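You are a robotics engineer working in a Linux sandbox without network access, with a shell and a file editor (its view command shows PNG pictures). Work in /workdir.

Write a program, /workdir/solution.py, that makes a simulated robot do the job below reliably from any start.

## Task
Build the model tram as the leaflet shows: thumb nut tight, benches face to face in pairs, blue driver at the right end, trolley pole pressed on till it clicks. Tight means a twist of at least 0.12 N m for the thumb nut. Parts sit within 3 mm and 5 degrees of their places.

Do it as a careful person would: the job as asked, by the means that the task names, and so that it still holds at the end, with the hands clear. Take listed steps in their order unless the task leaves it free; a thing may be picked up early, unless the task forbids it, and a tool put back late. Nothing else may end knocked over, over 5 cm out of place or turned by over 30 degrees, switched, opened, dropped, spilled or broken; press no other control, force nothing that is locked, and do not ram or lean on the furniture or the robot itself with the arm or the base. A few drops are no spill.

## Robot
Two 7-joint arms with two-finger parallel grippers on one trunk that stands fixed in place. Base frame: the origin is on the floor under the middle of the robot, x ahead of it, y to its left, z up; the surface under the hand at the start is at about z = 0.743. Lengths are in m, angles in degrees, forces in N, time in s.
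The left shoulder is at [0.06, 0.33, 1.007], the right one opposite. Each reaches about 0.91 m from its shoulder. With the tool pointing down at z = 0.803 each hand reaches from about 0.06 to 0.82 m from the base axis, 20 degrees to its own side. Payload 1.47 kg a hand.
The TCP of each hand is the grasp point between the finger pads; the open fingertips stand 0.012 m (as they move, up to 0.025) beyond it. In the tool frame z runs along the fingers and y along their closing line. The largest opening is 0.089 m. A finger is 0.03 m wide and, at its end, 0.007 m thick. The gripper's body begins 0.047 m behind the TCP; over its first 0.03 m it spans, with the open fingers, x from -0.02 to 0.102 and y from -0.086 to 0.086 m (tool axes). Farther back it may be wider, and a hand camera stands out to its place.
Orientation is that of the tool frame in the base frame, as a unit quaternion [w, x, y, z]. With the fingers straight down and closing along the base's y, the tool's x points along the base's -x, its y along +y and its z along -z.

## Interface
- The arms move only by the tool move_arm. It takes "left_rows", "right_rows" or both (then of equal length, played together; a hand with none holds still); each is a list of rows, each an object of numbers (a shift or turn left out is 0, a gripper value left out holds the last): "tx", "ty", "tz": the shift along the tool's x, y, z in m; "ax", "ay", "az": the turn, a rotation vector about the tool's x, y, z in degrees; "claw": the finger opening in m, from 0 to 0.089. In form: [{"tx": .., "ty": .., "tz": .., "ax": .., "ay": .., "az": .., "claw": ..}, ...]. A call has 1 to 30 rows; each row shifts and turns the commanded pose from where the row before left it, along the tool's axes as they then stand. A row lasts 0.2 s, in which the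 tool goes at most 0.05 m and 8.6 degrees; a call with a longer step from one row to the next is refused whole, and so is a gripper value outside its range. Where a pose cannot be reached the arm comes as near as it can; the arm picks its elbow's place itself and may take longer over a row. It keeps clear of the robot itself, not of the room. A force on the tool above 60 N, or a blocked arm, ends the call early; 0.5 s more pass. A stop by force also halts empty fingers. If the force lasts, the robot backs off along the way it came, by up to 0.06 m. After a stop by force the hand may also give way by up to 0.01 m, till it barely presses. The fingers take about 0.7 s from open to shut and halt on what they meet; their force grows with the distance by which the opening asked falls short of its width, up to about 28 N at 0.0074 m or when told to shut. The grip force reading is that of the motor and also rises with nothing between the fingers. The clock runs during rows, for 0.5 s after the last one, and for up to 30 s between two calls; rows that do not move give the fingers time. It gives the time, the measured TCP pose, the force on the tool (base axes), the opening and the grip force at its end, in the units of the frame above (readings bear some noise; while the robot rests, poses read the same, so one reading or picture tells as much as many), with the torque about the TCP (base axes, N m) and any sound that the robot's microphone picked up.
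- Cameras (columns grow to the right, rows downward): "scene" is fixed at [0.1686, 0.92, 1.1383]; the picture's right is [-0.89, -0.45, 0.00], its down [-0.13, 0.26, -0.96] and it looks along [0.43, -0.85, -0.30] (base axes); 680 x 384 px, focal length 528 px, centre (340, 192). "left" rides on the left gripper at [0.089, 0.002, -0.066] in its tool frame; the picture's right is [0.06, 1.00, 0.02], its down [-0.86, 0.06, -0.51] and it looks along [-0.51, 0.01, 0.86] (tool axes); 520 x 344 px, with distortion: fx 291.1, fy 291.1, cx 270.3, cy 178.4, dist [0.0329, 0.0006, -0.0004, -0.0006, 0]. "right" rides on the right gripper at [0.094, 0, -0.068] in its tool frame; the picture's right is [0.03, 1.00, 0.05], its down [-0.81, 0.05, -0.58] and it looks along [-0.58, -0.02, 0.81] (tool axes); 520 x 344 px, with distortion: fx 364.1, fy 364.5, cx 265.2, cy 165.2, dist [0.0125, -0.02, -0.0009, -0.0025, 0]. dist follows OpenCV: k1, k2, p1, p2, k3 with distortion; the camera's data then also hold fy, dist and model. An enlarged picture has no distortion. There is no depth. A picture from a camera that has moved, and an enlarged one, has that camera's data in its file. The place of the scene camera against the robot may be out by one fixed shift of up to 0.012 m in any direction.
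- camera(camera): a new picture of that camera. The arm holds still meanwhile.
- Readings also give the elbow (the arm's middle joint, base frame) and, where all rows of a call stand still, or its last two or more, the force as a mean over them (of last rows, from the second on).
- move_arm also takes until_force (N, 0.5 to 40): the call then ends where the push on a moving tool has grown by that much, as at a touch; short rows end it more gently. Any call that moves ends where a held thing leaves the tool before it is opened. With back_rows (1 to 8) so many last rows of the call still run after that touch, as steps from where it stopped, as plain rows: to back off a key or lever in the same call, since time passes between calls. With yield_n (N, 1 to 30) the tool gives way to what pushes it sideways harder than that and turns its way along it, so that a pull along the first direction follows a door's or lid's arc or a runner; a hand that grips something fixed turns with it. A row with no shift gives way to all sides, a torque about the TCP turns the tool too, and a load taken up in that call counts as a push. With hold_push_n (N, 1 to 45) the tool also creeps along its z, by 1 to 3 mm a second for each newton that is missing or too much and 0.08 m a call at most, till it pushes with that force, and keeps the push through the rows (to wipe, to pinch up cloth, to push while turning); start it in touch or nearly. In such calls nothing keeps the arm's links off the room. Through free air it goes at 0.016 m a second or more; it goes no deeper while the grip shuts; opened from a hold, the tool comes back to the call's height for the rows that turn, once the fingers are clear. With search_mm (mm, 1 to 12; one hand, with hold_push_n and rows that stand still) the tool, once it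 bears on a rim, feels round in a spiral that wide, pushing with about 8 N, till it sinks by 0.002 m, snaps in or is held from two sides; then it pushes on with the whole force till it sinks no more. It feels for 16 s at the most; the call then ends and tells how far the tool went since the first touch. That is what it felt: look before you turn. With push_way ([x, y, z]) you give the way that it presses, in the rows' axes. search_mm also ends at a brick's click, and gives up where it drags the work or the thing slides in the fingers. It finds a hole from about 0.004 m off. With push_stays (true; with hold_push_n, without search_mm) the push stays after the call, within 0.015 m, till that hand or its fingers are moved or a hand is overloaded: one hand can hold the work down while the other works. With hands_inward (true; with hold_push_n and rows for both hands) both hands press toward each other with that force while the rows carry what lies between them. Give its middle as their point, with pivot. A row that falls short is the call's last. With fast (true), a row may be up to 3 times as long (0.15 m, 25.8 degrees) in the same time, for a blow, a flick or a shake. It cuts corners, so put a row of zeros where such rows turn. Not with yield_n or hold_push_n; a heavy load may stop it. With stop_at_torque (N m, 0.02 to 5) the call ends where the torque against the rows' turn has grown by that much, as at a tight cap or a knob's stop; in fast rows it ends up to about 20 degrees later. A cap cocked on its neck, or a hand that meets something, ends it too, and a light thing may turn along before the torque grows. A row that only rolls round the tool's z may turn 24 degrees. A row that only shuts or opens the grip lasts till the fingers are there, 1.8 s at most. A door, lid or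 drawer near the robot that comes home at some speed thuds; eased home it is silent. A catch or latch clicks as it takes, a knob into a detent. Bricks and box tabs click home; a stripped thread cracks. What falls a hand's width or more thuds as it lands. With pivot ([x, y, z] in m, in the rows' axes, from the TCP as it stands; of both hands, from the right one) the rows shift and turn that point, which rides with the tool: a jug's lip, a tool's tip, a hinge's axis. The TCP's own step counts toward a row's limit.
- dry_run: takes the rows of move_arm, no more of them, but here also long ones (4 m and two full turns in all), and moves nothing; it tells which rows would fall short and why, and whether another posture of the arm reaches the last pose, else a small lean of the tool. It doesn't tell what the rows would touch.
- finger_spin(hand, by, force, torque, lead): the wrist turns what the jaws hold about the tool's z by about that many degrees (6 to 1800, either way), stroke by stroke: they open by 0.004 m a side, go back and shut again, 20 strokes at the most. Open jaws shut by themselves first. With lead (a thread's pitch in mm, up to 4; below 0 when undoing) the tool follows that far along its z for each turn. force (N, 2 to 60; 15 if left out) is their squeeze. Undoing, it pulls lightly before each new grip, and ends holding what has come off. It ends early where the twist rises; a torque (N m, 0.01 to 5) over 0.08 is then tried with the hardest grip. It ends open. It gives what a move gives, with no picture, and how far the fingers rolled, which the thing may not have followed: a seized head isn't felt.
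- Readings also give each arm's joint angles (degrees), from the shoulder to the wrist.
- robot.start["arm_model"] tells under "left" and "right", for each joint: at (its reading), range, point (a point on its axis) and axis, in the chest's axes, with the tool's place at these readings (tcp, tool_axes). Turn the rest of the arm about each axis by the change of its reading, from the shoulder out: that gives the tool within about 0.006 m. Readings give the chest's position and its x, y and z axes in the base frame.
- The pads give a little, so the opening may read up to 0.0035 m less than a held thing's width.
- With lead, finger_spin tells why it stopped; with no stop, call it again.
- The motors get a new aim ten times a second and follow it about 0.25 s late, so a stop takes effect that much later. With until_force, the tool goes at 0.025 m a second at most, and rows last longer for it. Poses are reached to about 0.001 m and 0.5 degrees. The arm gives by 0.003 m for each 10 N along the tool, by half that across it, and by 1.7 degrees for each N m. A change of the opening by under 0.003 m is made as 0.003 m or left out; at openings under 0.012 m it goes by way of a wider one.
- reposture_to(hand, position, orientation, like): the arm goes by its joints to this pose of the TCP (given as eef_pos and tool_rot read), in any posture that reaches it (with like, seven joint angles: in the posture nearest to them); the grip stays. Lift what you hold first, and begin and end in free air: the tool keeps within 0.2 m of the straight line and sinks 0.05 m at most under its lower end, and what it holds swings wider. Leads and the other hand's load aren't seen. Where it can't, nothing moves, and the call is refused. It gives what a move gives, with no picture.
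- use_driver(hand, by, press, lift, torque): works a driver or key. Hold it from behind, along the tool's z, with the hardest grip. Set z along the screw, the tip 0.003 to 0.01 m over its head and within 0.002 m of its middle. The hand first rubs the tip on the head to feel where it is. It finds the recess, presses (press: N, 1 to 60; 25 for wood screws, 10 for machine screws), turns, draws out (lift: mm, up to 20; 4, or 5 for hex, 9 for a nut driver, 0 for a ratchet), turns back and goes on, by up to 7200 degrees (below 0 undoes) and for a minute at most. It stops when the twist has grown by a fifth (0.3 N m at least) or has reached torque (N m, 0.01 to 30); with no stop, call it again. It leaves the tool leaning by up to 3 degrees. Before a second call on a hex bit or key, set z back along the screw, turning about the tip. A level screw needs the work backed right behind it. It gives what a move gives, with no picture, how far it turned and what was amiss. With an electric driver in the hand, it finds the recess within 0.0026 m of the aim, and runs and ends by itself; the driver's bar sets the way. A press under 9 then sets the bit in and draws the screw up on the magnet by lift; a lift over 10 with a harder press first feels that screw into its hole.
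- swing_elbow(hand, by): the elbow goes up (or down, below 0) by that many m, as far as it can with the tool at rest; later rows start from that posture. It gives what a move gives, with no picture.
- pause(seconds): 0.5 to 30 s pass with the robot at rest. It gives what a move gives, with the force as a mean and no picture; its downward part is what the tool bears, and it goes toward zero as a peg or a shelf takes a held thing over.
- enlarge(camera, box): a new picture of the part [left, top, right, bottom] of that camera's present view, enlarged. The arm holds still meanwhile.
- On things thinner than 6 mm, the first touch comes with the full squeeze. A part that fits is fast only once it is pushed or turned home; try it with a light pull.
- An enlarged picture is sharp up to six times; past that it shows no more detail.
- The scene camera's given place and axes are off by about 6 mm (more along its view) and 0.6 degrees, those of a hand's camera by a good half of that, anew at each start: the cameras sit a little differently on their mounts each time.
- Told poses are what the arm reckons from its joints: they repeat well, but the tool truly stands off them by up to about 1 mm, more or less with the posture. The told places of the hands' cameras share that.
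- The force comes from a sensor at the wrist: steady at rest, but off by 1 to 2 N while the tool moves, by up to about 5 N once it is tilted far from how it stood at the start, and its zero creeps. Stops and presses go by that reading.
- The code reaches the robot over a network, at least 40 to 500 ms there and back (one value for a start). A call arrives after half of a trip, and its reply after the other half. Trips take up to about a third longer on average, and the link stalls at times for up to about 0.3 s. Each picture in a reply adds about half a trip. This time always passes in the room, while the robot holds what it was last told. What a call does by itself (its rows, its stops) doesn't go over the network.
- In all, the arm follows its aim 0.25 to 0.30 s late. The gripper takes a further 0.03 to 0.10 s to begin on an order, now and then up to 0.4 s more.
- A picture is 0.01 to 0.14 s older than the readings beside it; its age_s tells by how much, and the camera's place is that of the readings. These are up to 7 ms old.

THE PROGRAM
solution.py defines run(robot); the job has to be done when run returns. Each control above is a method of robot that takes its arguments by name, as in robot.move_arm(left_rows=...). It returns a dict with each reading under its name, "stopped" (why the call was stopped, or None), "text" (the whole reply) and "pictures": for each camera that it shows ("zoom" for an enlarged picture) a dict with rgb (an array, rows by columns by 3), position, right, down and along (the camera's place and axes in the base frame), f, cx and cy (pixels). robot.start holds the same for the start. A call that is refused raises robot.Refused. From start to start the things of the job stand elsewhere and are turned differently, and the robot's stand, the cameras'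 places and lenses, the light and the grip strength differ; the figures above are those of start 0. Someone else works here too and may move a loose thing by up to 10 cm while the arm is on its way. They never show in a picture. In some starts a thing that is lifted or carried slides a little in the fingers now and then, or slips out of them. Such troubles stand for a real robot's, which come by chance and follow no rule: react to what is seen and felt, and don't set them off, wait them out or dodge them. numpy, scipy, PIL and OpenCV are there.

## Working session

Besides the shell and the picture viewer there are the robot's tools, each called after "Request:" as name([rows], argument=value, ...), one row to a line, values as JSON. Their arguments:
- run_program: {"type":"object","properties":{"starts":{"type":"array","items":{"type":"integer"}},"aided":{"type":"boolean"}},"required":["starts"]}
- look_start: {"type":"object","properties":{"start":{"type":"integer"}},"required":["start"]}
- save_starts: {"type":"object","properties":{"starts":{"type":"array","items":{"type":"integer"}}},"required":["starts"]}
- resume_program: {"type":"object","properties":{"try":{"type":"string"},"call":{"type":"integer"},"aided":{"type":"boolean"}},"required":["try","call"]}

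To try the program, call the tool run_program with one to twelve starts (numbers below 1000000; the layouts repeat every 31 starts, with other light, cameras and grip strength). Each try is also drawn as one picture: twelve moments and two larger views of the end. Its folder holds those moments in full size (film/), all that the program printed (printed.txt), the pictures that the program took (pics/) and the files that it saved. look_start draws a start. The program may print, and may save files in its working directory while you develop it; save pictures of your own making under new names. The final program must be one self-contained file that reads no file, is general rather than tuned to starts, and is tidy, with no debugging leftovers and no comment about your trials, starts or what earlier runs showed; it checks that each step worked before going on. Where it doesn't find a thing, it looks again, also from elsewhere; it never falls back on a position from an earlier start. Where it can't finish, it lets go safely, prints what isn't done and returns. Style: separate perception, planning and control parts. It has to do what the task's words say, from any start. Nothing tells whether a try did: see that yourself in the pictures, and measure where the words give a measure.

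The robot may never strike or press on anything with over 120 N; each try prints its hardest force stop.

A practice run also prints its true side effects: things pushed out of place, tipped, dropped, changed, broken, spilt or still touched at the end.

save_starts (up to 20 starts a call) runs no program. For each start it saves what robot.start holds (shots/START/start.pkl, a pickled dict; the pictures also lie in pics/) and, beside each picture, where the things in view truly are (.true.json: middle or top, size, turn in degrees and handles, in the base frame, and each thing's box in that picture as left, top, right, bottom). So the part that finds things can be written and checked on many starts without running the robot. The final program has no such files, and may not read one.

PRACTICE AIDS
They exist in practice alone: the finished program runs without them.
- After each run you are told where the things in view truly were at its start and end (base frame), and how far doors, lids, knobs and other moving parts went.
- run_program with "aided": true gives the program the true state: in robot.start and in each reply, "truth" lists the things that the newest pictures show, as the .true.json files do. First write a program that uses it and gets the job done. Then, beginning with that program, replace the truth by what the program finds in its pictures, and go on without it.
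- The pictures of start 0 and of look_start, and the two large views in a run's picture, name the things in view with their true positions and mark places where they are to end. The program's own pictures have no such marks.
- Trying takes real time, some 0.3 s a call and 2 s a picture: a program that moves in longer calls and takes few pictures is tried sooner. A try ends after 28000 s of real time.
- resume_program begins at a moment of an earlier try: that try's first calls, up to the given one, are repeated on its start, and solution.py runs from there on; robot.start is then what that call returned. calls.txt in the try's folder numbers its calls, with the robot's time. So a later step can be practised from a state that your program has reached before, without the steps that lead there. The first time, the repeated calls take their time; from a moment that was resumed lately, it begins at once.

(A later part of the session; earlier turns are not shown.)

```bash
cd /workdir && cat src/f_plan.py
```

```text
# ======================================================================================
# Planning: grips, places to set things down, handovers and viewpoints
# ======================================================================================

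SPREAD = 14.0
BACKED_OFF = shift(z=-45)


class World:
    """What is believed of the table: the loose things on it, and the parts built in, by seat name."""

    def __init__(self, table):
        self.table, self.loose, self.model, self.reserved = table, [], {}, []

    def bodies(self, but=None):
        return [body for body in [*self.loose, *self.model.values(), self.table.leaflet] if body and body is not but]

    def known(self, but=None):
        return [body for body in self.bodies(but) if body.kind != 'stray']

    def terrain(self, but=None):
        return Terrain(self.table, self.bodies(but))

    def of_kind(self, kind):
        return [body for body in self.loose if body.kind == kind]

    def left_to_build(self, kind):
        return COUNTS[kind] - sum(body.kind == kind for body in self.model.values())

    def is_short_of(self, kind):
        return kind != 'full rack' and len(self.of_kind(kind)) < self.left_to_build(kind)

    def note(self, new):
        """Takes in a body that was seen, in place of any stray that stood for it."""
        self.loose = [body for body in self.loose if not new.is_same(body) and
                      (body.kind != 'stray' or norm((body.middle - new.middle)[:2]) > body.shape.radius)] + [new]

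    def forget(self, lost):
        """Drops a body that is not where it was; the rack and the sides in it go together."""
        racks = [rack for rack in self.of_kind('rack') if norm((rack.middle - lost.middle)[:2]) < 30]
        self.loose = [body for body in self.loose if body is not lost
                      and all(norm((rack.middle - body.middle)[:2]) > 30 for rack in racks)]

    def place_of(self, seat):
        return self.model[seat.base].pose @ seat.pose

    def assembly(self, name, whole=False, but=None):
        """A part joined with those that sit on it, or with the whole model; and all other bodies."""
        base = self.model[name]
        names = [name, *[seat.name for seat in SEATS if whole or seat.base == name]]
        parts = [part for key, part in self.model.items() if key in names and part is not but]
        shape = Assembly([part.at(inv(base.pose) @ part.pose) for part in parts])
        return Body(base.kind, base.pose, shape), [body for body in self.known() if body not in parts]

    def move_model(self, part, pose):
        """Moves the whole model so that one of its parts gets a pose."""
        change = pose @ inv(part.pose)
        for body in self.model.values():
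            body.pose = change @ body.pose


@dataclass
class Grips:
    """Tool poses in a part's frame, with the width held and a cost for each."""
    poses: np.ndarray
    widths: np.ndarray
    costs: np.ndarray


@dataclass
class Plan:
    """An arm takes a body with a grip and brings it to a goal: its seat, a free spot, or the other hand."""
    cost: float
    side: str
    body: Body
    grip: np.ndarray
    width: float
    goal: np.ndarray
    to_seat: bool = False
    onward: 'Plan' = None


@functools.cache
def moving_grips(kind):
    """Grips from all around a part's pinches in which only the pads touch it."""
    shape, found = SHAPES[kind], []
    for point, axis, width in PINCHES[kind]:
        frame = shift(*point)
        along = unit(np.cross(axis, np.cross(axis, Z if abs(axis[2]) < 0.8 else Y)))
        frame[:3, :3] = np.c_[np.cross(axis, along), axis, along]
        hands = [hand_at(width + extra).shape for extra in (1, SPREAD)]
        asides = (0, -8, 8, -12.5, 12.5) if width < 10 else (0, -8, 8)
        for lean, flip, depth, aside in itertools.product(range(0, 360, 15), (0, 180), (3, 6, 10), asides):
            grip = frame @ turn(Y * lean) @ turn(Z * flip) @ shift(aside, 0, depth - tip_length(width))
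            points = apply(inv(grip), shape.skin)
            points = points[points[:, 2] < 26]
            if all(hand.distance(points).min() > 0.1 for hand in hands):
                lever = norm((point - shape.middle)[:2])
                found.append((grip, width, 6 / depth + abs(aside) / 8 + lever / 30 + (6 if width == 6 else 0)))
    return Grips(*map(np.array, zip(*found)))


def seating_grips(kind, place, seat):
    """The grips with which a part can be built in, and the pose in which it then ends."""
    tip, width = SEATING_GRIPS[kind]
    found = []
    for flip, likeness in itertools.product((0, 180), likenesses(kind)):
        grip = shift(*tip) @ turn(Z * flip) @ DOWN @ shift(z=-tip_length(width))
        looks_outward = (seat.pose @ grip)[0, 0] * seat.pose[0, 3] < -40
        found.append((likeness @ grip, width, 1.5 * looks_outward, place @ inv(likeness)))
    *grips, goals = map(np.array, zip(*found))
    return Grips(*grips), goals


def entry_costs(kind, place, tools, side):
    """An arm's strain in each way of entry, given the tool's poses with the part seated."""
    return np.array([Posture(place @ slanted(entry) @ inv(place) @ tools, side).strain + 0.05 * rank
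                     for rank, entry in enumerate(ENTRIES.get(kind, [()]))])


def best_entry(arm, place):
    kind = arm.load.kind
    return ENTRIES.get(kind, [()])[entry_costs(kind, place, place @ inv(arm.load.pose), arm.side).argmin()]


def effort(tools, side):
    """The cost of an arm's tool poses near the table: strain and lean, and infinite out of reach."""
    lean = np.degrees(np.arccos(np.clip(-tools[..., 2, 2], -1, 1)))
    return np.where((lean < 68) & (np.abs(tools[..., 2, 1]) < 0.5), Posture(tools, side).strain + lean / 15, np.inf)


def in_order(costs, limit):
    """The indices of the lowest finite costs, the lowest first."""
    order = np.argsort(costs, axis=None)[:limit]
    return zip(*np.unravel_index(order[np.isfinite(costs.ravel()[order])], costs.shape))


class Planner:
    """Finds ways to bring one loose body to its seat, or to other places on the table."""

    def __init__(self, world, body, ignored=None, kept_free=()):
        others = [other for other in world.bodies(body) if other is not ignored]
        self.world, self.kind, self.terrain = world, body.kind, Terrain(world.table, others)
        self.ground = Terrain(world.table, [*others, *world.reserved, *kept_free])

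    def _fits(self, tool, width, side):
        approach = np.array([tool, tool @ shift(z=-20), tool @ BACKED_OFF])
        return self.terrain.headroom(tool, width, side) > 0.4 \
            and self.terrain.headroom(approach, width + SPREAD, side).min() > 0.4

    def _picks(self, body, grips, side):
        """The cost of taking a body where it lies with each grip."""
        costs = grips.costs + effort(body.pose @ grips.poses, side)
        for (k,) in in_order(costs, None):
            if not self._fits(body.pose @ grips.poses[k], grips.widths[k], side):
                costs[k] = np.inf
        return costs

    def _seatings(self, seat, side):
        """The seating grips, with what it costs an arm to build the part in with each."""
        place = self.world.place_of(seat)
        grips, goals = seating_grips(self.kind, place, seat)
        hovers = shift(z=seat.depth + 25) @ goals @ grips.poses
        room = self.terrain.headroom(hovers, grips.widths[0], side)
        strain = np.maximum(Posture(hovers, side).strain, entry_costs(self.kind, place, goals @ grips.poses, side).min(0))
        grips.costs = np.where(room > -20, grips.costs + strain, np.inf)
        return grips, goals

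    def direct(self, body, seat):
        plans = []
        for side in SIDES:
            grips, goals = self._seatings(seat, side)
            costs = self._picks(body, grips, side)
            plans += [Plan(costs[k], side, body, grips.poses[k], grips.widths[k], goals[k], True)
                      for (k,) in in_order(costs, 3)]
        return sorted(plans, key=lambda plan: plan.cost)

    def spots(self, body, up_directions, spacing=40):
        """Resting poses on free parts of the table, with a cost for distance and lack of room."""
        grid = np.array(list(itertools.product(range(320, 800, spacing), range(-600, 640, spacing),
                                               [self.world.table.level])))
        room = self.ground.free_radius(grid) - body.shape.radius * (0.6 if body.shape.radius > 60 else 1)
        grid, room = grid[room > 14], room[room > 14]
        turned = np.array([resting(self.kind, up, yaw, np.zeros(3)) for up in up_directions for yaw in range(0, 360, 30)])
        poses = (np.array([shift(*spot) for spot in grid]).reshape(-1, 1, 4, 4) @ turned).reshape(-1, 4, 4)
        costs = np.repeat(norm(grid - body.middle) / 200 + 40 / room, len(turned))
        points = apply_each(poses, body.shape.skin[::3])
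        free = (self.ground.above(points * (1, 1, 0) + Z * self.world.table.level, 22) > -1) \
            & (self.world.table.edge_gap(points).min(-1) > 30) \
            & (norm(points - apply(body.pose, body.shape.skin[::3])).max(-1) > 8)
        return poses[free], costs[free]

    def moves(self, body, goals, goal_costs, limit=6):
        """Plans that set a body down at one of some poses."""
        grips, plans = moving_grips(self.kind), []
        for side in SIDES:
            picks = self._picks(body, grips, side)
            usable = np.array([k for (k,) in in_order(picks, 240)], int)
            costs = np.where(norm(goals[:, :3, 3] - shoulder(side)) < 830, goal_costs, np.inf)
            near = np.array([k for (k,) in in_order(costs, 900)], int)
            near = np.r_[near[:100], near[100::5]]
            if not len(usable) or not len(near):
                continue
            tools = goals[near, None] @ grips.poses[usable]
            total = costs[near, None] + picks[usable] + effort(tools, side)
            for column, k in enumerate(usable):
                lowest = apply_each(tools[:, column], hand_at(round(grips.widths[k])).shape.hull)[..., 2].min(-1)
                total[lowest < self.world.table.level + 0.4, column] = np.inf
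            taken = set()
            for row, column in in_order(total, 1500):
                k = usable[column]
                if len(taken) < 2 * limit and not {('goal', row), ('grip', k)} & taken \
                        and self._fits(tools[row, column], grips.widths[k], side):
                    taken |= {('goal', row), ('grip', k)}
                    plans.append(Plan(total[row, column], side, body, grips.poses[k], grips.widths[k], goals[near[row]]))
        return sorted(plans, key=lambda plan: plan.cost)

    def set_downs(self, arm):
        """Free places where an arm can stand what it holds, the best first."""
        goals, costs = self.spots(arm.carried, ups(self.kind))
        tools = goals @ inv(arm.load.pose)
        return (goals[k] for (k,) in in_order(costs + effort(tools, arm.side), 600)
                if self._fits(shift(z=8) @ tools[k], arm.width, arm.side))

    def stagings(self, body, seat):
        """Plans that set a body down where it can be taken with a seating grip."""
        goals, costs = self.spots(body, ups(self.kind, False))
        onward = np.full(len(goals), np.inf)
        for side in SIDES:
            grips, _ = self._seatings(seat, side)
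            onward = np.minimum(onward, (grips.costs + effort(goals[:, None] @ grips.poses, side)).min(1, initial=np.inf))
        return self.moves(body, goals, costs + 1.5 * onward + 4)

    def handovers(self, body, seat):
        """Plans in which one hand lifts a body and the other takes it over with a seating grip."""
        grips, plans = moving_grips(self.kind), []
        for giver, taker in itertools.permutations(SIDES):
            picks, (seatings, goals) = self._picks(body, grips, giver), self._seatings(seat, taker)
            pairs = picks[:, None] + seatings.costs
            for k, n in in_order(pairs, None):
                giving, taking = hand_at(round(grips.widths[k]) + 8), hand_at(seatings.widths[n] + SPREAD)
                between = inv(seatings.poses[n]) @ grips.poses[k]
                room = min(taking.shape.distance(apply(between, giving.fingers[::3])).min(),
                           taking.shape.distance(apply(between, giving.body)).min() - 3)
                pairs[k, n] += 12 / room if room > 2.5 else np.inf
            for k, n in in_order(pairs, 4):
                for cost, meeting in self._meetings(giver, grips.poses[k], taker, seatings.poses[n]):
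                    onward = Plan(0, taker, body, seatings.poses[n], seatings.widths[n], goals[n], True)
                    plans.append(Plan(pairs[k, n] + cost, giver, body, grips.poses[k], grips.widths[k], meeting,
                                      onward=onward))
        return sorted(plans, key=lambda plan: plan.cost)

    def _meetings(self, giver, giving, taker, taking):
        """Poses of a part, low over free table, that both hands reach with their grips."""
        level, inward = self.world.table.level, -SIDES[taker]
        grid = np.array(list(itertools.product(range(400, 720, 40), range(-240, 280, 40), (level + 90, level + 170))))
        costs = 60 / np.clip(self.ground.free_radius(grid), 10, 80) + np.abs(grid[:, 1]) / 200 + (grid[:, 2] - level) / 60
        best = np.argsort(costs)[:40]
        turned = np.array([turn(Z * yaw) @ turn(X * inward * lean) @ turn(Z * roll) @ DOWN for yaw, lean, roll in
                           itertools.product(range(-60, 61, 20), range(25, 75, 15), range(0, 360, 20))])
        takes = np.array([shift(*spot) for spot in grid[best]])[:, None] @ turned
        gives = takes @ inv(taking) @ giving
        total = costs[best, None] + Posture(takes, taker).strain + Posture(gives, giver).strain \
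            + 3 * norm(takes[..., :3, 2] - unit(inward * Y - Z)) + 3 * norm(gives[..., :3, 2] + unit(inward * Y + Z))
        clear = ((total[k], takes[k] @ inv(taking)) for k in in_order(total, 400)
                 if min(self.terrain.headroom(takes[k], 40, taker), self.terrain.headroom(gives[k], 40, giver)) > 30)
        return itertools.islice(clear, 0, 30, 15)

    def plans(self, body, seat):
        """Plans that bring a body to its seat or nearer to it, the best first."""
        direct = self.direct(body, seat)
        yield from direct
        yield from self.stagings(body, seat) if self.kind != 'pole' else ()
        yield from self.handovers(body, seat) if self.kind in ('pole', 'side') else ()
        goals, costs = self.spots(body, ups(self.kind), 70)
        middle = norm(goals[:, :2, 3] - (520, 0)) / 100
        yield from self.moves(body, goals, costs + middle + (0 if self.kind == 'pole' else 6 * (1 - goals[:, 2, 2])))


def in_the_way(body, places):
    """Whether a body lies too near each of some places of the plinth."""
    margin = {'floor': 18, 'truck': 22, 'wheelset': 22, 'tray': 10, 'peg': 10, 'stray': 10, 'leaflet': 70}.get(body.kind, 32)
    local = (apply(body.pose, body.shape.skin[::2])[:, :2] - places[:, None, :2, 3]) @ places[:, :2, :2]
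    return (np.abs(local) < SHAPES['plinth'].high[:2] + margin).all(-1).any(-1)


def work_places(world, plinth):
    """Places for the plinth, its present one first, with costs for poor reach, for clearing and for the move."""
    table = world.table
    moves = np.array(list(itertools.product(range(420, 700, 20), range(-200, 220, 20), range(-90, 91, 15))))
    places = np.array([plinth.pose, *[shift(x, y, table.level) @ turn(Z * (heading(plinth.pose[:, 0]) + yaw))
                                      for x, y, yaw in moves]])
    costs = np.r_[0, 3 + norm(moves[:, :2] - plinth.middle[:2]) / 150 + np.abs(moves[:, 2]) / 90]
    tools = np.array([shift(x, 0, 175) @ turn(Z * flip) @ DOWN for x in (-95, 0, 95) for flip in (0, 180)])
    strains = np.array([Posture(places[:, None] @ tools, side).strain for side in SIDES])
    costs += np.minimum(strains, 4).mean((0, 2)) * 4
    costs += np.where(np.isfinite(strains.reshape(2, -1, 3, 2).min((0, 3))).all(1), 0, 100)
    edge = table.edge_gap(apply_each(places, plinth.shape.hull)).min(-1)
    costs += np.where(edge > 20, 60 / np.clip(edge, 20, 100), 100)
    for body in world.bodies(plinth):
        movable = body.kind not in (*FIXTURES, 'side')
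        costs[1:] += in_the_way(body, places[1:]) * ((2.5 if body.shape.radius > 30 else 1.5) if movable else 1000)
    return places, np.where(costs < 500, costs, np.inf)


def viewpoint(mount, target, distance, attitude, above_middle=0.15):
    """The tool pose of a given attitude whose camera sees a target from a distance, clear of the fingers."""
    camera = attitude @ mount
    return shift(*(target - distance * unit(camera[:3, :3] @ (0, -above_middle, 1)) - camera[:3, 3])) @ attitude


def attitude(yaw, tilt, ahead=0):
    """A tool that points down with its camera toward yaw; tilt steepens the view, ahead leans it along x."""
    return turn(Y * -ahead) @ turn(Z * yaw) @ turn(Y * -tilt) @ DOWN


def viewpoints(terrain, arm, target, distance, yaw, tilt):
    """Reachable viewpoints for a target with room below them, the nearest to the wished one first."""
    changes = np.array(list(itertools.product(range(-180, 180, 15), (-15, 0, 15, 30), (0, 15, 30), (0, 60))))
    tools = np.array([viewpoint(arm.mount, target, distance + farther, attitude(yaw + around, tilt + steeper, ahead))
                      for around, steeper, ahead, farther in changes])
    costs = Posture(tools, arm.side).strain + norm(changes / (15, 15, 20, 60))
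    return (tools[k] for (k,) in in_order(costs, None) if terrain.headroom(tools[k], arm.opening, arm.side, (22, 22)) > 14)


def lookouts(world, arm, seat):
    """Tool poses that hold a part clear above the model, where the camera sees past it to its seat."""
    part = arm.load.at(world.place_of(seat))
    rise = max(body.hull[:, 2].max() for body in world.model.values()) + 12 - part.hull[:, 2].min()
    aside = 58 if seat.kind in ('truck', 'floor', 'roof') else 0
    tools = np.array([part.pose @ shift(0, end * aside, rise) @ inv(arm.load.pose) for end in ENDS])
    return (tools[k] for (k,) in in_order(Posture(tools, arm.side).strain + norm(tools[:, :2, 3]) / 1000, None))
```

```bash
cd /workdir && cat src/g_control.py
```

```text
# ======================================================================================
# Control: one arm with its gripper and camera
# ======================================================================================

class Setback(Exception):
    """A step did not work out; it may be tried again."""


class Changed(Setback):
    """A plan no longer fits what is seen."""


class Lost(Setback):
    """A part is no longer at the point where it was."""

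    def __init__(self, reason, kind, point):
        super().__init__(reason)
        self.kind, self.point = kind, point


class GiveUp(Exception):
    """The job cannot be finished."""


def camera_pose(picture):
    left, _, right = np.linalg.svd(np.array([picture['right'], picture['down'], picture['along']]).T)
    pose = shift(*1000 * np.asarray(picture['position']))
    pose[:3, :3] = left @ right
    return pose


def rows_through(start, poses, stride=49.0, twist=8.5):
    """The rows of move_arm that lead from a pose through others, in steps of limited size."""
    rows = []
    for pose in poses:
        way = inv(start) @ pose
        rotation = rotvec_of(way)
        count = max(1, int(np.ceil(norm(way[:3, 3]) / stride - 1e-6)), int(np.ceil(norm(rotation) / twist)))
        for done in range(count):
            step = np.r_[apply(turn(-rotation * done / count), way[:3, 3]) / 1000, rotation] / count
            rows.append(dict(zip(('tx', 'ty', 'tz', 'ax', 'ay', 'az'), step.tolist())))
        start = pose
    return rows


class Arm:
    """Moves one hand, keeping track of the pose it was told (aim) and the one it reads (pose)."""

    def __init__(self, robot, side):
        self.robot, self.side, self.clicked = robot, side, False
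        self._read(robot.start)
        self.aim, self.offset = self.pose, np.zeros(6)
        self.lens = robot.start['pictures'].get(side) or robot.camera(camera=side)['pictures'][side]
        self.told_mount = inv(self.pose) @ camera_pose(self.lens)
        self.correction, self.green = np.eye(4), None
        self.load, self.width = None, 0.0

    def _read(self, reply):
        side = self.side
        self.pose = shift(*1000 * np.asarray(reply[f'{side}_eef_pos']))
        self.pose[:3, :3] = Rotation.from_quat(np.roll(reply[f'{side}_tool_rot'], -1)).as_matrix()
        self.force = np.asarray(reply[f'{side}_ft_force'], float)
        self.torque = np.asarray(reply[f'{side}_ft_torque'], float)
        self.opening = 1000 * reply[f'{side}_opening']
        self.joints = np.asarray(reply[f'{side}_joint angles'], float)
        self.roll = SIDES[side] * self.joints[6]
        self.elbow = 1000 * np.asarray(reply[f'{side}_elbow'])
        self.stopped = reply['stopped']
        self.clicked |= bool(re.search('heard:.*(snap|click)', reply['text']))

    @property
    def mount(self):
        return self.told_mount @ self.correction

    @property
    def carried(self):
        return self.load.at(self.pose @ self.load.pose)

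    def play(self, rows, **options):
        """Runs rows, and tells whether all of them ran."""
        for first in range(0, len(rows), 30):
            self._read(self.robot.move_arm(**{f'{self.side}_rows': rows[first:first + 30]}, **options))
            if self.stopped:
                self.aim, self.offset = self.pose, np.zeros(6)
                return False
        return True

    def follow(self, poses, stride=49.0):
        """Goes through poses in free air."""
        rows = rows_through(self.aim, poses, stride) + [{}]
        self.aim = poses[-1]
        finished = self.play(rows)
        self.check_grip()
        if not finished:
            raise Setback(f'the {self.side} arm was stopped: {self.stopped}')
        miss = gap(self.pose, self.aim)
        if norm(miss[:3]) > 8 or norm(miss[3:]) > 3:
            self.aim = self.pose
            raise Setback(f'the {self.side} arm fell short')

    def can_follow(self, poses):
        some = [poses[k] for k in np.unique(np.linspace(0, len(poses) - 1, 28).round().astype(int))]
        reply = self.robot.dry_run(**{f'{self.side}_rows': rows_through(self.aim, some, 2000, 180)})
        return 'every row is in reach' in reply['text']

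    def settle(self, goal, tries=3):
        """Goes to a near goal, and learns from a few tries how far the arm stands off its aim there."""
        offsets = [gap(self.aim, self.pose)]
        for _ in range(tries):
            aim = nudge(goal, np.mean(offsets, 0))
            self.follow([shift(z=3) @ aim, aim, aim], 10)
            offsets.append(gap(self.aim, self.pose))
        self.offset = np.mean(offsets, 0)

    def feel(self, goal, stride, force=4.0):
        """Goes straight toward a near goal, and tells whether it touched something on the way."""
        aim = nudge(goal, self.offset)
        rows, self.aim = rows_through(self.aim, [aim], stride), aim
        finished = self.play(rows, until_force=force)
        self.check_grip()
        return not finished

    def press_till_click(self, forces):
        """Pushes along the tool with one force after the other till a click is heard, and eases off."""
        for force in forces:
            if not self.clicked:
                self.play([{}] * 15, hold_push_n=force)
        self.play([{}] * 15, hold_push_n=1)
        self.aim, self.offset = self.pose, np.zeros(6)

    def travel(self, poses):
        """Follows a route leg by leg; on long ways the elbow drifts to a side, and is put back up in between."""
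        for leg in np.array_split(poses, 1 + len(poses) // 15):
            if self._is_askew():
                self.follow(leg[:1])
                self._straighten()
            self.follow(leg)

    def _is_askew(self):
        way, elbow = unit(Posture(self.pose, self.side).wrist - shoulder(self.side)), self.elbow - shoulder(self.side)
        hinge = unit(np.cross(Z, way))
        return abs(self.joints[2]) > 40 or abs(heading((elbow @ np.cross(way, hinge), elbow @ hinge))) > 25

    def _straighten(self):
        goal = shift(z=70) @ self.aim
        like = self.joints * (0, 0, 0, 1, 0, 1, 0)
        posture = Posture(goal, self.side)
        like[[0, 6]] = SIDES[self.side] * np.array([-heading(posture.wrist - shoulder(self.side)), posture.roll])
        with contextlib.suppress(self.robot.Refused):
            self._read(self.robot.reposture_to(
                hand=self.side, position=(goal[:3, 3] / 1000).tolist(), like=like.tolist(),
                orientation=np.roll(Rotation.from_matrix(goal[:3, :3]).as_quat(), 1).tolist()))
            self.aim = self.pose if self.stopped else goal

    def twist(self, angle, rate, **options):
        """Rolls the tool about its own axis, and tells whether it got all the way."""
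        self.aim, count = self.aim @ turn(Z * angle), int(abs(angle) / rate) + 1
        return self.play([{'az': angle / count}] * count, **options)

    def set_opening(self, opening):
        self.play([{'claw': float(np.clip(opening, 0, WIDEST)) / 1000}])

    def holds(self):
        """Whether the fingers stand at the width of what they should hold."""
        return max(0.5, self.width - 3.5) < self.opening < self.width + 2

    def check_grip(self):
        if self.load and self.opening < min(3.0, 0.3 * self.width):
            dropped, self.load = self.carried, None
            raise Lost(f'the {dropped.kind} slipped out of the fingers', dropped.kind, dropped.middle)

    def picture(self, points=None):
        """A view through the hand's camera: all that it sees, or enlarged around points."""
        lens = self.lens
        size = np.array(lens['rgb'].shape[1::-1])
        low, high = np.zeros(2), size
        if points is not None:
            local = apply(inv(self.pose @ self.mount), points)
            flat = np.clip(local[:, :2] / np.maximum(local[:, 2:], 1), -1.2, 1.2)
            pixels = flat * (1 + lens['dist'][0] * dot(flat, flat)) * lens['f'] + (lens['cx'], lens['cy'])
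            low, high = np.clip(pixels.min(0) - 2, 0, size), np.clip(pixels.max(0) + 2, 0, size)
        half = size / 2 * np.clip(((high - low) / size).max(), 0.17, 1)
        middle = np.clip((low + high) / 2, half, size - half)
        box = np.rint(np.r_[middle - half, middle + half]).astype(int).tolist()
        picture = self.robot.enlarge(camera=self.side, box=box)['pictures']['zoom']
        view = View(picture, camera_pose(picture) @ self.correction, fingers_at(self.pose, self.opening), self.green)
        self.green = view.green
        return view


class Rig:
    """Both arms over the table: while one works, the other waits at its own side."""

    def __init__(self, robot, world):
        self.world, self.arms = world, {side: Arm(robot, side) for side in SIDES}

    def use(self, side):
        for arm in self.arms.values():
            if arm.side != side:
                self.park(arm)
        return self.arms[side]

    def nearest(self, point):
        return self.use('left' if point[1] > 0 else 'right')

    def park(self, arm):
        goal = waiting_pose(self.world.table, arm.side)
        if norm(gap(arm.aim, goal)) > 10:
            self.reach(arm, goal)

    def reach_any(self, arm, goals, obstacles=()):
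        """Goes over the things on the table to the first of some poses to which there is a way."""
        terrain = Terrain(self.world.table, [*self.world.bodies(), *obstacles])
        for goal in itertools.islice(goals, 8):
            poses = terrain.route(arm, goal)
            if poses and arm.can_follow(poses):
                return arm.travel(poses)
        raise Setback(f'the {arm.side} arm has no way to its goal')

    def reach(self, arm, goal, obstacles=()):
        self.reach_any(arm, [goal], obstacles)
```

```bash
cd /workdir && cat src/h_eyes.py
```

```text
# ======================================================================================
# Control: looking at things
# ======================================================================================

class Eyes:
    """Carries the hand cameras to where they are needed and keeps the world up to date."""
    STATIONS = ((60, 90, 15), (290, -90, 22), (500, -90, 5))
    MORE_STATIONS = ((560, -60, 0), (400, 60, 25), (170, -60, 25), (0, 45, 15))
    CALIBRATION_VIEWS = ((115, 25), (70, -12), (20, 30), (-20, -12), (-70, 30), (-115, -5))

    def __init__(self, rig, world):
        self.rig, self.world, self.table = rig, world, world.table

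    def _tour(self, side, stations):
        """Takes an arm to high places over its half of the table, and yields it at each."""
        arm, outward = self.rig.use(side), SIDES[side]
        arm.set_opening(WIDEST)
        for y, yaw, tilt in stations:
            with contextlib.suppress(Setback):
                self.rig.reach_any(arm, (viewpoint(arm.mount, np.array([620, outward * (y - inward), self.table.level]),
                                                   490, attitude(outward * yaw, tilt, 17), 0) for inward in (0, 60, 120)))
                yield arm

    def _look_at(self, arm, target, distance, yaw, tilt):
        self.rig.reach_any(arm, viewpoints(self.world.terrain(), arm, target, distance, yaw, tilt))

    def get_bearings(self):
        """Finds the table's outline and height, and calibrates both cameras on the tram's floor."""
        self.table.shots, views, sightings = [], {side: [] for side in SIDES}, []
        for side in SIDES:
            self.rig.arms[side].correction = np.eye(4)
            for arm in self._tour(side, self.STATIONS):
                evidence = Evidence(arm.picture(), [])
                views[side].append(evidence.view)
                self.table.add(evidence)
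                sightings += [Sighting(evidence, body, AT_ANY_LEVEL) for blob in evidence.blobs()
                              for _, body in guesses(evidence, blob, ['floor'], [self.table.level], False)[:1]]
        floor = max(sightings, key=lambda sighting: sighting.score * sighting.shown, default=None)
        if not floor or not floor.is_sound:
            raise Setback("the tram's floor was not seen")
        self.table.outline()
        levels = [self._calibrate(self.rig.use(side), floor.body) for side in reversed(SIDES)]
        for side, arm in self.rig.arms.items():
            for view in views[side]:
                view.pose = view.pose @ arm.correction
        self.table.level = np.mean(levels)
        self.table.outline()

    def _calibrate(self, arm, floor):
        """Corrects an arm's camera from views all around the floor, and returns the height that it lies at."""
        fits = []
        for roll, tilt in self.CALIBRATION_VIEWS:
            yaw = heading(floor.middle - shoulder(arm.side)) + SIDES[arm.side] * roll
            self._look_at(arm, floor.middle, 230 + 4 * max(0, 10 - tilt), yaw, tilt)
            view = arm.picture(floor.hull)
            rough = Fit(floor, [view], freedom=AT_ANY_LEVEL, reach=14)
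            fits.append(Fit(rough.body, [view], freedom=ANY_POSE, reach=2))
            floor = rough.body if fits[-1].quality > 0.6 else floor
        fits = [fit for fit in fits if fit.quality > 0.6]
        if len(fits) < 5:
            raise Setback(f'the {arm.side} camera could not be calibrated')
        arm.correction, pose = calibrate(fits)
        return pose[2, 3]

    def survey(self, wanted=None):
        """Looks over the table, from more places while anything is missing; for a wanted kind, till one is found."""
        for stations in (self.STATIONS, self.MORE_STATIONS):
            for side in SIDES:
                for arm in self._tour(side, stations):
                    self.scan(arm, wanted)
                    if self.world.of_kind(wanted) or not any(map(self.world.is_short_of, COUNTS)):
                        return

    def search_near(self, kind, point):
        """Looks around a point, from several sides, till all loose parts of a kind are accounted for."""
        arm = self.rig.nearest(point)
        arm.set_opening(WIDEST)
        for around in (60, -60, 0):
            yaw = heading(point - shoulder(arm.side)) + around
            self._look_at(arm, np.r_[point[:2], self.table.level], 360, yaw, 15)
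            self.scan(arm, kind)
            if not kind or not self.world.is_short_of(kind):
                return

    def scan(self, arm, toppled=None):
        """Takes in all that a camera sees from where it is; one kind of part may lie on any face."""
        world, level = self.world, self.table.level
        wide = Evidence(arm.picture(), world.known())
        world.loose = [body for body in world.loose if not wide.denies(body)]
        kinds = [kind for kind in COUNTS if world.left_to_build(kind)]
        wide.explain(world.known())
        for blob in wide.blobs():
            spot = wide.view.on_level(blob.mean(0), level)
            if not wide.is_worth_a_look(blob, spot) or self.table.edge_gap(spot) < 0:
                continue
            corners = wide.view.on_level([blob.min(0) - 10, blob.max(0) + 10], level)
            close = Evidence(arm.picture(corners), world.known())
            for body in recognise(close, kinds, level, toppled):
                world.note(body)
            wide.explain(world.known())
            if wide.covered[blob[:, 1], blob[:, 0]].mean() < 0.2 and any(close.sharpness(b) > 0.4 for b in close.main_blobs()):
                world.note(stray(wide.view, blob, level))

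    def examine(self, body):
        """Looks closer where needed: at the side that a mark is on, into the rack, or at how a lying thing leans."""
        if body.examined:
            return
        if body.kind in MARKS:
            self._read_mark(body)
        if body.kind == 'rack':
            self._check_slots(body)
        if body.pose[2, 2] < 0.99 and body.kind != 'wheelset':
            arm, views = self.rig.nearest(body.middle), []
            for around in (70, -70):
                self._look_at(arm, body.middle, 220, heading(body.middle - shoulder(arm.side)) + around, 10)
                views.append(arm.picture(body.surroundings(6)))
            body.pose = self._fit_or_forget(body, views, ANY_POSE / 4, 6)
        body.examined = True

    def _fit_or_forget(self, body, views, freedom, reach):
        fit = Fit(body, views, self.world.known(body), freedom, reach)
        paints, _ = Evidence(views[-1], self.world.known(body)).rate(fit.body)
        if fit.quality + paints < 1.15:
            self.world.forget(body)
            raise Lost(f'the {body.kind} is not where it was', body.kind, body.middle)
        return fit.pose

    def _read_mark(self, body):
        arm = self.rig.nearest(body.middle)
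        arm.set_opening(WIDEST)
        outward = heading(body.middle - shoulder(arm.side))
        for face in sorted(ENDS, key=lambda face: abs(abs(wrap(heading(face * body.pose[:3, 1]) - outward)) - 110)):
            self._look_at(arm, apply(body.pose, face * body.shape.high * Y), 240, heading(face * body.pose[:3, 1]), 0)
            view, others = arm.picture(body.surroundings(6)), self.world.known(body)
            body.pose = self._fit_or_forget(body, [view], RESTING, 5)
            front, back = sorted((body.pose, body.pose @ ABOUT_FACE[body.kind]), key=lambda p: apply(inv(p), view.eye)[1])
            strength = mark_strength(view, body.at(front), others)
            if strength is not None:
                body.pose = Fit(body.at(front if strength > 0.3 else back), [view], others, RESTING, 2).pose
                return
        raise Setback(f'the front of the {body.kind} cannot be seen')

    def _check_slots(self, rack):
        arm = self.rig.nearest(rack.middle)
        arm.set_opening(WIDEST)
        outward = heading(rack.middle - shoulder(arm.side))
        self._look_at(arm, rack.middle, 260, outward + wrap(2 * (heading(rack.pose[:, 1]) - outward)) / 2, 0)
        self.world.forget(rack)
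        evidence = Evidence(arm.picture(rack.surroundings(55)), self.world.known())
        best = max((Sighting(evidence, Body('rack', rack.pose, shape), reach=7)
                    for shape in VARIANTS['rack'] + VARIANTS['full rack']), key=lambda sighting: sighting.score)
        for body in best.body.members() if best.is_sound else ():
            body.examined = body.kind == 'rack'
            self.world.note(body)

    def locate(self, arm, body):
        """Finds the exact pose of a loose body in front of the hand."""
        looks_round = body.kind in FIGURES and abs(body.pose[2, 2]) > 0.9
        freedom = RESTING * (1, 1, 1, 1, 1, 0.001 if looks_round else 1)
        body.pose = self._fit_or_forget(body, [arm.picture(body.surroundings(10))], freedom, 7)

    def find_model(self):
        """Looks for the model from high above, in case that it was moved."""
        model, others = self.world.assembly('plinth', True)
        arm = self.rig.nearest(model.middle)
        arm.set_opening(WIDEST)
        for around in (0, 50, -50):
            self._look_at(arm, model.middle, 420, heading(model.middle - shoulder(arm.side)) + around, 15)
            sighting = find_again(Evidence(arm.picture(), others), model)
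            if sighting.is_sound:
                self.world.move_model(self.world.model['plinth'], sighting.body.pose)
                return
        raise Setback('the model cannot be found')

    def check_load(self, arm, views, freedom=IN_FINGERS):
        """Finds how the held part sits in the fingers; it may have slid."""
        held, others, axes = arm.carried, self.world.known(), arm.pose[:3, :3]
        steady = Fit(held, views, others, freedom, 2, axes)
        slid = Fit(held, views, others, SLIDING, 10, axes)
        best = slid if slid.quality > steady.quality + 0.08 else steady
        if best.quality < 0.35 or not arm.holds():
            raise Setback(f'the {held.kind} does not sit right in the fingers')
        arm.load.pose = inv(arm.pose) @ best.pose

    def line_up(self, arm, seat, first):
        """Finds, in the same pictures, the held part and what it goes on."""
        if first:
            plinth = self.world.model['plinth']
            self.world.move_model(plinth, shift(z=self.table.level - plinth.pose[2, 3]) @ plinth.pose)
        (base, others), held = self.world.assembly(seat.base), arm.carried
        views = [arm.picture()]
        if held.shape.radius < 50:
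            views.append(arm.picture(np.vstack([held.hull, held.at(self.world.place_of(seat)).surroundings(8)])))
        self.check_load(arm, views)
        fit = Fit(base, views, [*others, arm.carried], *((NUDGED, 6) if first else (UNMOVED, 1.5)))
        if fit.quality > 0.55:
            self.world.move_model(self.world.model[seat.base], fit.pose)
        elif first:
            raise Lost('the model is not where it was', 'plinth', base.middle)

    def check_seated(self, arm, seat):
        """Makes sure that a part which was let go sits in its place, in doubt from two more sides."""
        part = self.world.model[seat.name]
        if self._is_seated(part, seat, [arm.picture(part.surroundings(20))]):
            return
        self.find_model()
        arm, views = self.rig.nearest(part.middle), []
        for around in (60, -60):
            self._look_at(arm, part.middle, 230, heading(part.middle - shoulder(arm.side)) + around, 10)
            views.append(arm.picture(part.surroundings(20)))
        if not self._is_seated(part, seat, views):
            del self.world.model[seat.name]
            fit = Fit(part, views, self.world.known(), ANY_POSE, 10)
            if fit.quality > 0.65:
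                self.world.note(fit.body)
            raise Lost(f'the {seat.name} does not sit in its place', seat.kind, part.middle)

    def _is_seated(self, part, seat, views):
        world = self.world
        base, others = world.assembly(seat.base, but=part)
        below = Fit(base, views, others, NUDGED, 4)
        if below.quality > 0.5 and below.count > 80:
            world.move_model(world.model[seat.base], below.pose)
        snug, free = (Fit(part, views, world.known(part), freedom, reach) for freedom, reach in ((SEATED, 2), (LET_GO, 5)))
        fit = free if free.quality > snug.quality + 0.15 else snug
        if fit.quality < 0.5 or not sits_at(fit.body, part.pose):
            return False
        part.pose = shift(*fit.pose[:2, 3], part.pose[2, 3]) @ turn(Z * (heading(fit.pose[:, 1]) - 90))
        return True
```

```bash
cd /workdir && cat src/i_hands.py src/j_job.py
```

```text
# ======================================================================================
# Control: taking, handing over, setting down and building in
# ======================================================================================

class Hands:
    """Carries out plans, checking each step by touch and by sight."""
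    STROKE, PITCH, NUT_TORQUE = 240.0, 1.0, 0.17
    ASTRIDE = 9.0
    PECKS = [0.45 * np.sqrt(k) * apply(turn(Z * 137.5 * k), X)[:2] for k in range(20)]
    BEAR_DOWN = shift(z=-3.2)

    def __init__(self, rig, eyes, world):
        self.rig, self.eyes, self.world = rig, eyes, world

    def take(self, plan):
        arm, body = self.rig.use(plan.side), plan.body
        arm.set_opening(plan.width + SPREAD)
        expected = body.pose @ plan.grip
        self.rig.reach(arm, expected @ BACKED_OFF)
        self.eyes.locate(arm, body)
        if norm(gap(body.pose @ plan.grip, expected)) > 7:
            raise Changed(f'the {body.kind} lies a little differently')
        self._grasp(arm, body, plan)
        self.world.loose.remove(body)
        arm.follow([shift(z=14) @ arm.aim], 5)
        return arm

    def _grasp(self, arm, body, plan):
        tool = body.pose @ plan.grip
        arm.settle(tool @ BACKED_OFF, 1)
        touched = arm.feel(tool @ shift(z=-5), 5) or arm.feel(tool, 1.5)
        if touched and norm(gap(arm.pose, tool)[:3]) > 3:
            self._back_off(arm)
            raise Setback(f'the fingers met something on their way to the {body.kind}')
        if touched:
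            arm.follow([shift(z=1.5) @ arm.aim])
        arm.width = plan.width
        arm.set_opening(0)
        if not arm.holds():
            self._let_go(arm)
            raise Setback(f'the fingers did not close on the {body.kind}')
        nominal = inv(plan.grip)
        arm.load = body.at(nudge(nominal, gap(inv(arm.pose) @ tool, np.eye(4)) * (1, 0, 1, 0, 1, 0), np.zeros(3)))

    def _back_off(self, arm):
        arm.follow([arm.aim @ BACKED_OFF], 12)

    def _let_go(self, arm):
        arm.load = None
        arm.set_opening(arm.width + 10)
        self._back_off(arm)

    def hand_over(self, giver, plan):
        """Lets the other hand take the held part, and returns that arm."""
        onward, taker = plan.onward, self.rig.arms[plan.onward.side]
        self.eyes.check_load(giver, [giver.picture(giver.carried.surroundings(10))])
        self.rig.reach(giver, plan.goal @ inv(giver.load.pose))
        taker.set_opening(onward.width + SPREAD)
        hand = Body('hand', giver.pose, hand_at(round(giver.opening)).shape)
        self.rig.reach(taker, giver.carried.pose @ onward.grip @ BACKED_OFF, [hand, giver.carried])
        views = [arm.picture(giver.carried.surroundings(10)) for arm in (giver, taker)]
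        views[1].fingers += views[0].fingers
        self.eyes.check_load(giver, views)
        self._grasp(taker, giver.carried, onward)
        self._let_go(giver)
        giver.follow([shift(0, 70 * SIDES[giver.side], 30) @ giver.aim])
        self.rig.park(giver)
        self.eyes.check_load(taker, [taker.picture(taker.carried.surroundings(5))], HANDED_OVER)
        return taker

    def set_down(self, arm, goal):
        """Stands the held part on the table."""
        self.rig.reach(arm, shift(z=22) @ goal @ inv(arm.load.pose))
        self.eyes.check_load(arm, [arm.picture(arm.carried.surroundings(10))])
        arm.settle(shift(z=10) @ goal @ inv(arm.load.pose), 1)
        self._lower(arm, goal).examined = True

    def put_away(self, arm):
        """Frees a hand after a setback, feeling its way down from well above the table."""
        goals = itertools.islice(Planner(self.world, arm.load).set_downs(arm), 0, None, 12)
        self.rig.reach_any(arm, (shift(z=40) @ goal @ inv(arm.load.pose) for goal in goals))
        return self._lower(arm, shift(z=-40) @ arm.aim @ arm.load.pose)

    def _lower(self, arm, goal):
        arm.feel(shift(z=-5) @ goal @ inv(arm.load.pose), 1.5, 3)
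        body = arm.load.at(shift(*(arm.carried.pose - goal)[:2, 3]) @ goal)
        self.world.note(body)
        self._let_go(arm)
        return body

    def build_in(self, arm, seat, plan):
        """Brings the held part over its seat, lowers it in and lets go."""
        arm.clicked = False
        likeness = inv(plan.goal) @ self.world.place_of(seat)
        arm.load.pose = arm.load.pose @ likeness
        self.rig.reach_any(arm, lookouts(self.world, arm, seat))
        self.eyes.line_up(arm, seat, True)
        if not is_grip_usable(seat.kind, gap(arm.load.pose, inv(plan.grip) @ likeness)):
            raise Setback(f'the {seat.name} slid too far in the fingers')
        entry = best_entry(arm, self.world.place_of(seat))
        hover = self._tool_over(arm, seat, seat.depth + 4, slanted(entry, (-1.5, -1.5)))
        arm.settle(shift(z=arm.pose[2, 3] - hover[2, 3]) @ hover, 1)
        if arm.feel(hover, 4):
            raise Setback(f'the {seat.name} met something above its place')
        self._insert(arm, seat, entry)
        if seat.kind == 'nut':
            self._tighten(arm, seat)
        elif seat.kind == 'pole':
            self._press_on(arm, seat)
        else:
            self._let_go(arm)
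        self.world.model[seat.name] = Body(seat.kind, self.world.place_of(seat))
        if seat.kind in LOOSE_HEIGHTS:
            self.eyes.find_model()
        else:
            self.eyes.check_seated(arm, seat)

    def _tool_over(self, arm, seat, height, slant=np.eye(4)):
        return shift(z=height) @ self.world.place_of(seat) @ slant @ inv(arm.load.pose)

    def _height(self, arm, seat):
        return arm.carried.pose[2, 3] - self.world.place_of(seat)[2, 3]

    def _insert(self, arm, seat, entry):
        """Lowers the part till it bears, at slightly different spots till it sinks as far as it goes without force."""
        for attempt, (x, y) in enumerate(self.PECKS[:6] if entry else self.PECKS):
            if entry or attempt % 5 == 0:
                self.eyes.line_up(arm, seat, False)
            if entry:
                self._slip_in(arm, seat, entry, (1.5, 2.2, 3)[attempt % 3])
                arm.feel(self._tool_over(arm, seat, -5), 1.5)
            else:
                arm.settle(self._tool_over(arm, seat, seat.depth + 3, shift(x, y)), 2)
                arm.feel(self._tool_over(arm, seat, -5, shift(x, y)), 1.5)
            if self._height(arm, seat) < LOOSE_HEIGHTS.get(seat.kind, 0) + 2.7:
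                return
            arm.follow([shift(z=4) @ arm.aim])
        raise Setback(f'the {seat.name} does not go in')

    def _slip_in(self, arm, seat, entry, leeway):
        """Dips a corner of the foot into its pocket, then slides it to each wall in turn and rights it there."""
        offsets, shares = [-leeway, -leeway], [1, 1]
        slants = [slanted(entry, offsets)]
        dipped = self._tool_over(arm, seat, 0, slants[0])
        arm.settle(shift(z=seat.depth + 2.5) @ dipped, 1)
        arm.feel(shift(z=-3) @ dipped, 1.2, 3)
        height = arm.pose[2, 3] - dipped[2, 3] - 1
        for k in range(len(entry)):
            for offsets[k], shares[k] in ((leeway / 2, 1), (leeway, 0), (0, 0)):
                slants.append(slanted(entry, offsets, shares))
        arm.follow([nudge(self._tool_over(arm, seat, height, slant), arm.offset) for slant in slants], 1)

    def _tighten(self, arm, seat):
        """Turns the nut down its post, stroke by stroke, till the wrist has twice felt it tight."""
        height, was_tight = self._height(arm, seat), False
        for _ in range(20):
            arm.set_opening(arm.width + 10)
            arm.twist(30 * round((arm.roll - self.STROKE / 2) / 30), 23)
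            arm.settle(shift(*self.world.place_of(seat)[:3, 3] + Z * height - arm.carried.pose[:3, 3]) @ arm.pose, 1)
            roll, rate = arm.roll, 2 if was_tight else 4 if height < 1.5 else 20
            is_tight = self._stroke(arm, rate)
            if is_tight and was_tight and height < 2:
                # The wrist springs back a little at a stop, so the last touch goes forward without one.
                arm.follow([self.BEAR_DOWN @ arm.aim])
                arm.twist(7, 2)
                return self._let_go(arm)
            height, was_tight = max(0.0, height - self.PITCH * (roll - arm.roll) / 360), is_tight
        self._let_go(arm)
        raise GiveUp('the thumb nut does not get tight')

    def _stroke(self, arm, rate):
        """Turns the nut, bearing down so that the plinth stays put; tells whether the twist reached its mark."""
        unloaded = arm.torque[2]
        arm.set_opening(0)
        arm.follow([self.BEAR_DOWN @ arm.aim])
        missing = np.clip(self.NUT_TORQUE - (arm.torque[2] - unloaded), 0.08, 0.3)
        return not arm.twist(self.STROKE, rate, stop_at_torque=float(missing)) and 'torque' in arm.stopped

    def _press_on(self, arm, seat):
        """Presses the pole till it clicks: in the grip, and if that slips, with the fingertips astride its rod."""
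        foot = self.world.place_of(seat)[:3, 3]
        on_top = shift(*foot + Z * (14.5 + tip_length(self.ASTRIDE)) - arm.pose[:3, 3]) @ arm.pose
        arm.press_till_click((10, 17, 24))
        self._let_go(arm)
        for _ in range(2):
            if arm.clicked:
                return
            arm.set_opening(self.ASTRIDE)
            arm.settle(shift(z=20) @ on_top, 2)
            arm.feel(shift(z=-8) @ on_top, 1.5)
            arm.press_till_click((24, 31, 38, 45, 45))
            self._back_off(arm)
            arm.set_opening(arm.width + 10)
        if not arm.clicked:
            raise GiveUp('the trolley pole does not click')


# ======================================================================================
# The job
# ======================================================================================

class Job:
    """Takes the leaflet's steps in their order, trying each again after a setback."""
    ROUGH_TABLE_LEVEL = 743.0

    def __init__(self, robot):
        self.robot, self.world = robot, World(Table(self.ROUGH_TABLE_LEVEL))
        self.rig = Rig(robot, self.world)
        self.eyes = Eyes(self.rig, self.world)
        self.hands = Hands(self.rig, self.eyes, self.world)
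        self.failed = []

    def build(self):
        self.persist(self.look_around)
        self.persist(self.set_up_plinth)
        for seat in SEATS:
            self.persist(functools.partial(self.advance, seat))

    def persist(self, step):
        """Repeats a step till it tells that it is done, clearing up after each setback."""
        self.failed, pending = [], []
        for _ in range(20):
            try:
                if pending:
                    self.recover(pending[0], len(pending))
                    pending = []
                if step():
                    return
            except (Setback, self.robot.Refused) as setback:
                print('Setback:', setback)
                pending.append(setback)
        raise GiveUp('a step keeps failing')

    def recover(self, setback, attempt):
        """Frees the hands, and looks at what may have changed."""
        lost = [(setback.kind, setback.point)] if isinstance(setback, Lost) else []
        for arm in self.rig.arms.values():
            if arm.load:
                body = self.hands.put_away(self.rig.use(arm.side))
                lost.append((body.kind, body.middle))
        if attempt > 2 or isinstance(setback, Changed):
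            return
        if self.world.model:
            self.eyes.find_model()
        for kind, point in lost or [(None, tool[:3, 3]) for _, tool in self.failed[-1:]]:
            self.eyes.search_near(kind, point)

    def look_around(self):
        self.eyes.get_bearings()
        self.eyes.survey()
        return True

    def find(self, kind):
        """The loose parts of a kind."""
        if not self.world.of_kind(kind):
            self.eyes.survey(kind)
        for rack in self.world.of_kind('rack') if self.world.is_short_of('side') else ():
            self.eyes.examine(rack)
        if not self.world.of_kind(kind):
            raise GiveUp(f'no {kind} can be found')
        for body in self.world.of_kind(kind):
            self.eyes.examine(body)
        return self.world.of_kind(kind)

    def set_up_plinth(self):
        """One move toward having the plinth where both arms can build on it."""
        world, plinth = self.world, self.find('plinth')[0]
        places, costs = work_places(world, plinth)
        place = places[[costs.argmin()]]
        world.reserved = [Body('stray', place[0], Shape([block(300, 150, (0, 5), 'wood')]))]
        if costs.argmin() == 0:
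            world.loose.remove(plinth)
            world.model['plinth'] = plinth
            return True
        blocker = next((body for body in world.loose if body is not plinth and in_the_way(body, place)[0]), None)
        if blocker:
            self.move_aside(blocker)
        else:
            self.carry_out(self.untried(Planner(world, plinth).moves(plinth, place, np.zeros(1))))
        return False

    def move_aside(self, body, kept_free=()):
        self.eyes.examine(body)
        planner = Planner(self.world, body, kept_free=kept_free)
        self.carry_out(self.untried(planner.moves(body, *planner.spots(body, [body.pose[2, :3]]))))

    def advance(self, seat):
        """One move toward having a part in its seat."""
        if seat.name in self.world.model:
            self.eyes.check_seated(self.rig.nearest(self.world.place_of(seat)[:3, 3]), seat)
            return True
        bodies = self.find(seat.kind)
        plans = [self.untried(Planner(self.world, body).plans(body, seat)) for body in bodies]
        if any(plans):
            self.carry_out(min(filter(None, plans), key=lambda plan: plan.cost), seat)
            return seat.name in self.world.model
        for body in bodies:
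            neighbours = [other for other in self.world.loose if other is not body and other.kind not in FIXTURES]
            for other in sorted(neighbours, key=lambda other: norm(other.middle - body.middle))[:5]:
                if self.untried(Planner(self.world, body, other).plans(body, seat)):
                    self.move_aside(other, [Body('stray', shift(*body.middle), Shape([rod(320, 1, 'wood')]))])
                    return False
        raise GiveUp(f'no {seat.kind} can be reached')

    def untried(self, plans):
        """The first of some plans whose grip has not failed twice."""
        def failures(plan):
            return sum(side == plan.side and norm(gap(tool, plan.body.pose @ plan.grip)) < 12 for side, tool in self.failed)

        return next((plan for plan in plans if failures(plan) < 2), None)

    def carry_out(self, plan, seat=None):
        if not plan:
            raise GiveUp('there is no way to make room')
        self.failed.append((plan.side, plan.body.pose @ plan.grip))
        arm = self.hands.take(plan)
        if plan.onward:
            arm, plan = self.hands.hand_over(arm, plan), plan.onward
        if plan.to_seat:
            self.hands.build_in(arm, seat, plan)
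        else:
            self.hands.set_down(arm, plan.goal)
        self.failed.pop()

    def finish(self):
        """Sets down what is still held, takes both hands clear and tells how the job stands."""
        for arm in sorted(self.rig.arms.values(), key=lambda arm: not arm.load):
            for _ in range(3):
                with contextlib.suppress(Setback, self.robot.Refused):
                    if arm.load:
                        self.hands.put_away(arm)
                    self.rig.park(arm)
        missing = [seat.name for seat in SEATS if seat.name not in self.world.model]
        print('Not done: ' + ', '.join(missing) if missing else 'The tram is built.')


def run(robot):
    job = Job(robot)
    try:
        job.build()
    except GiveUp as reason:
        print('Giving up:', reason)
    job.finish()
```

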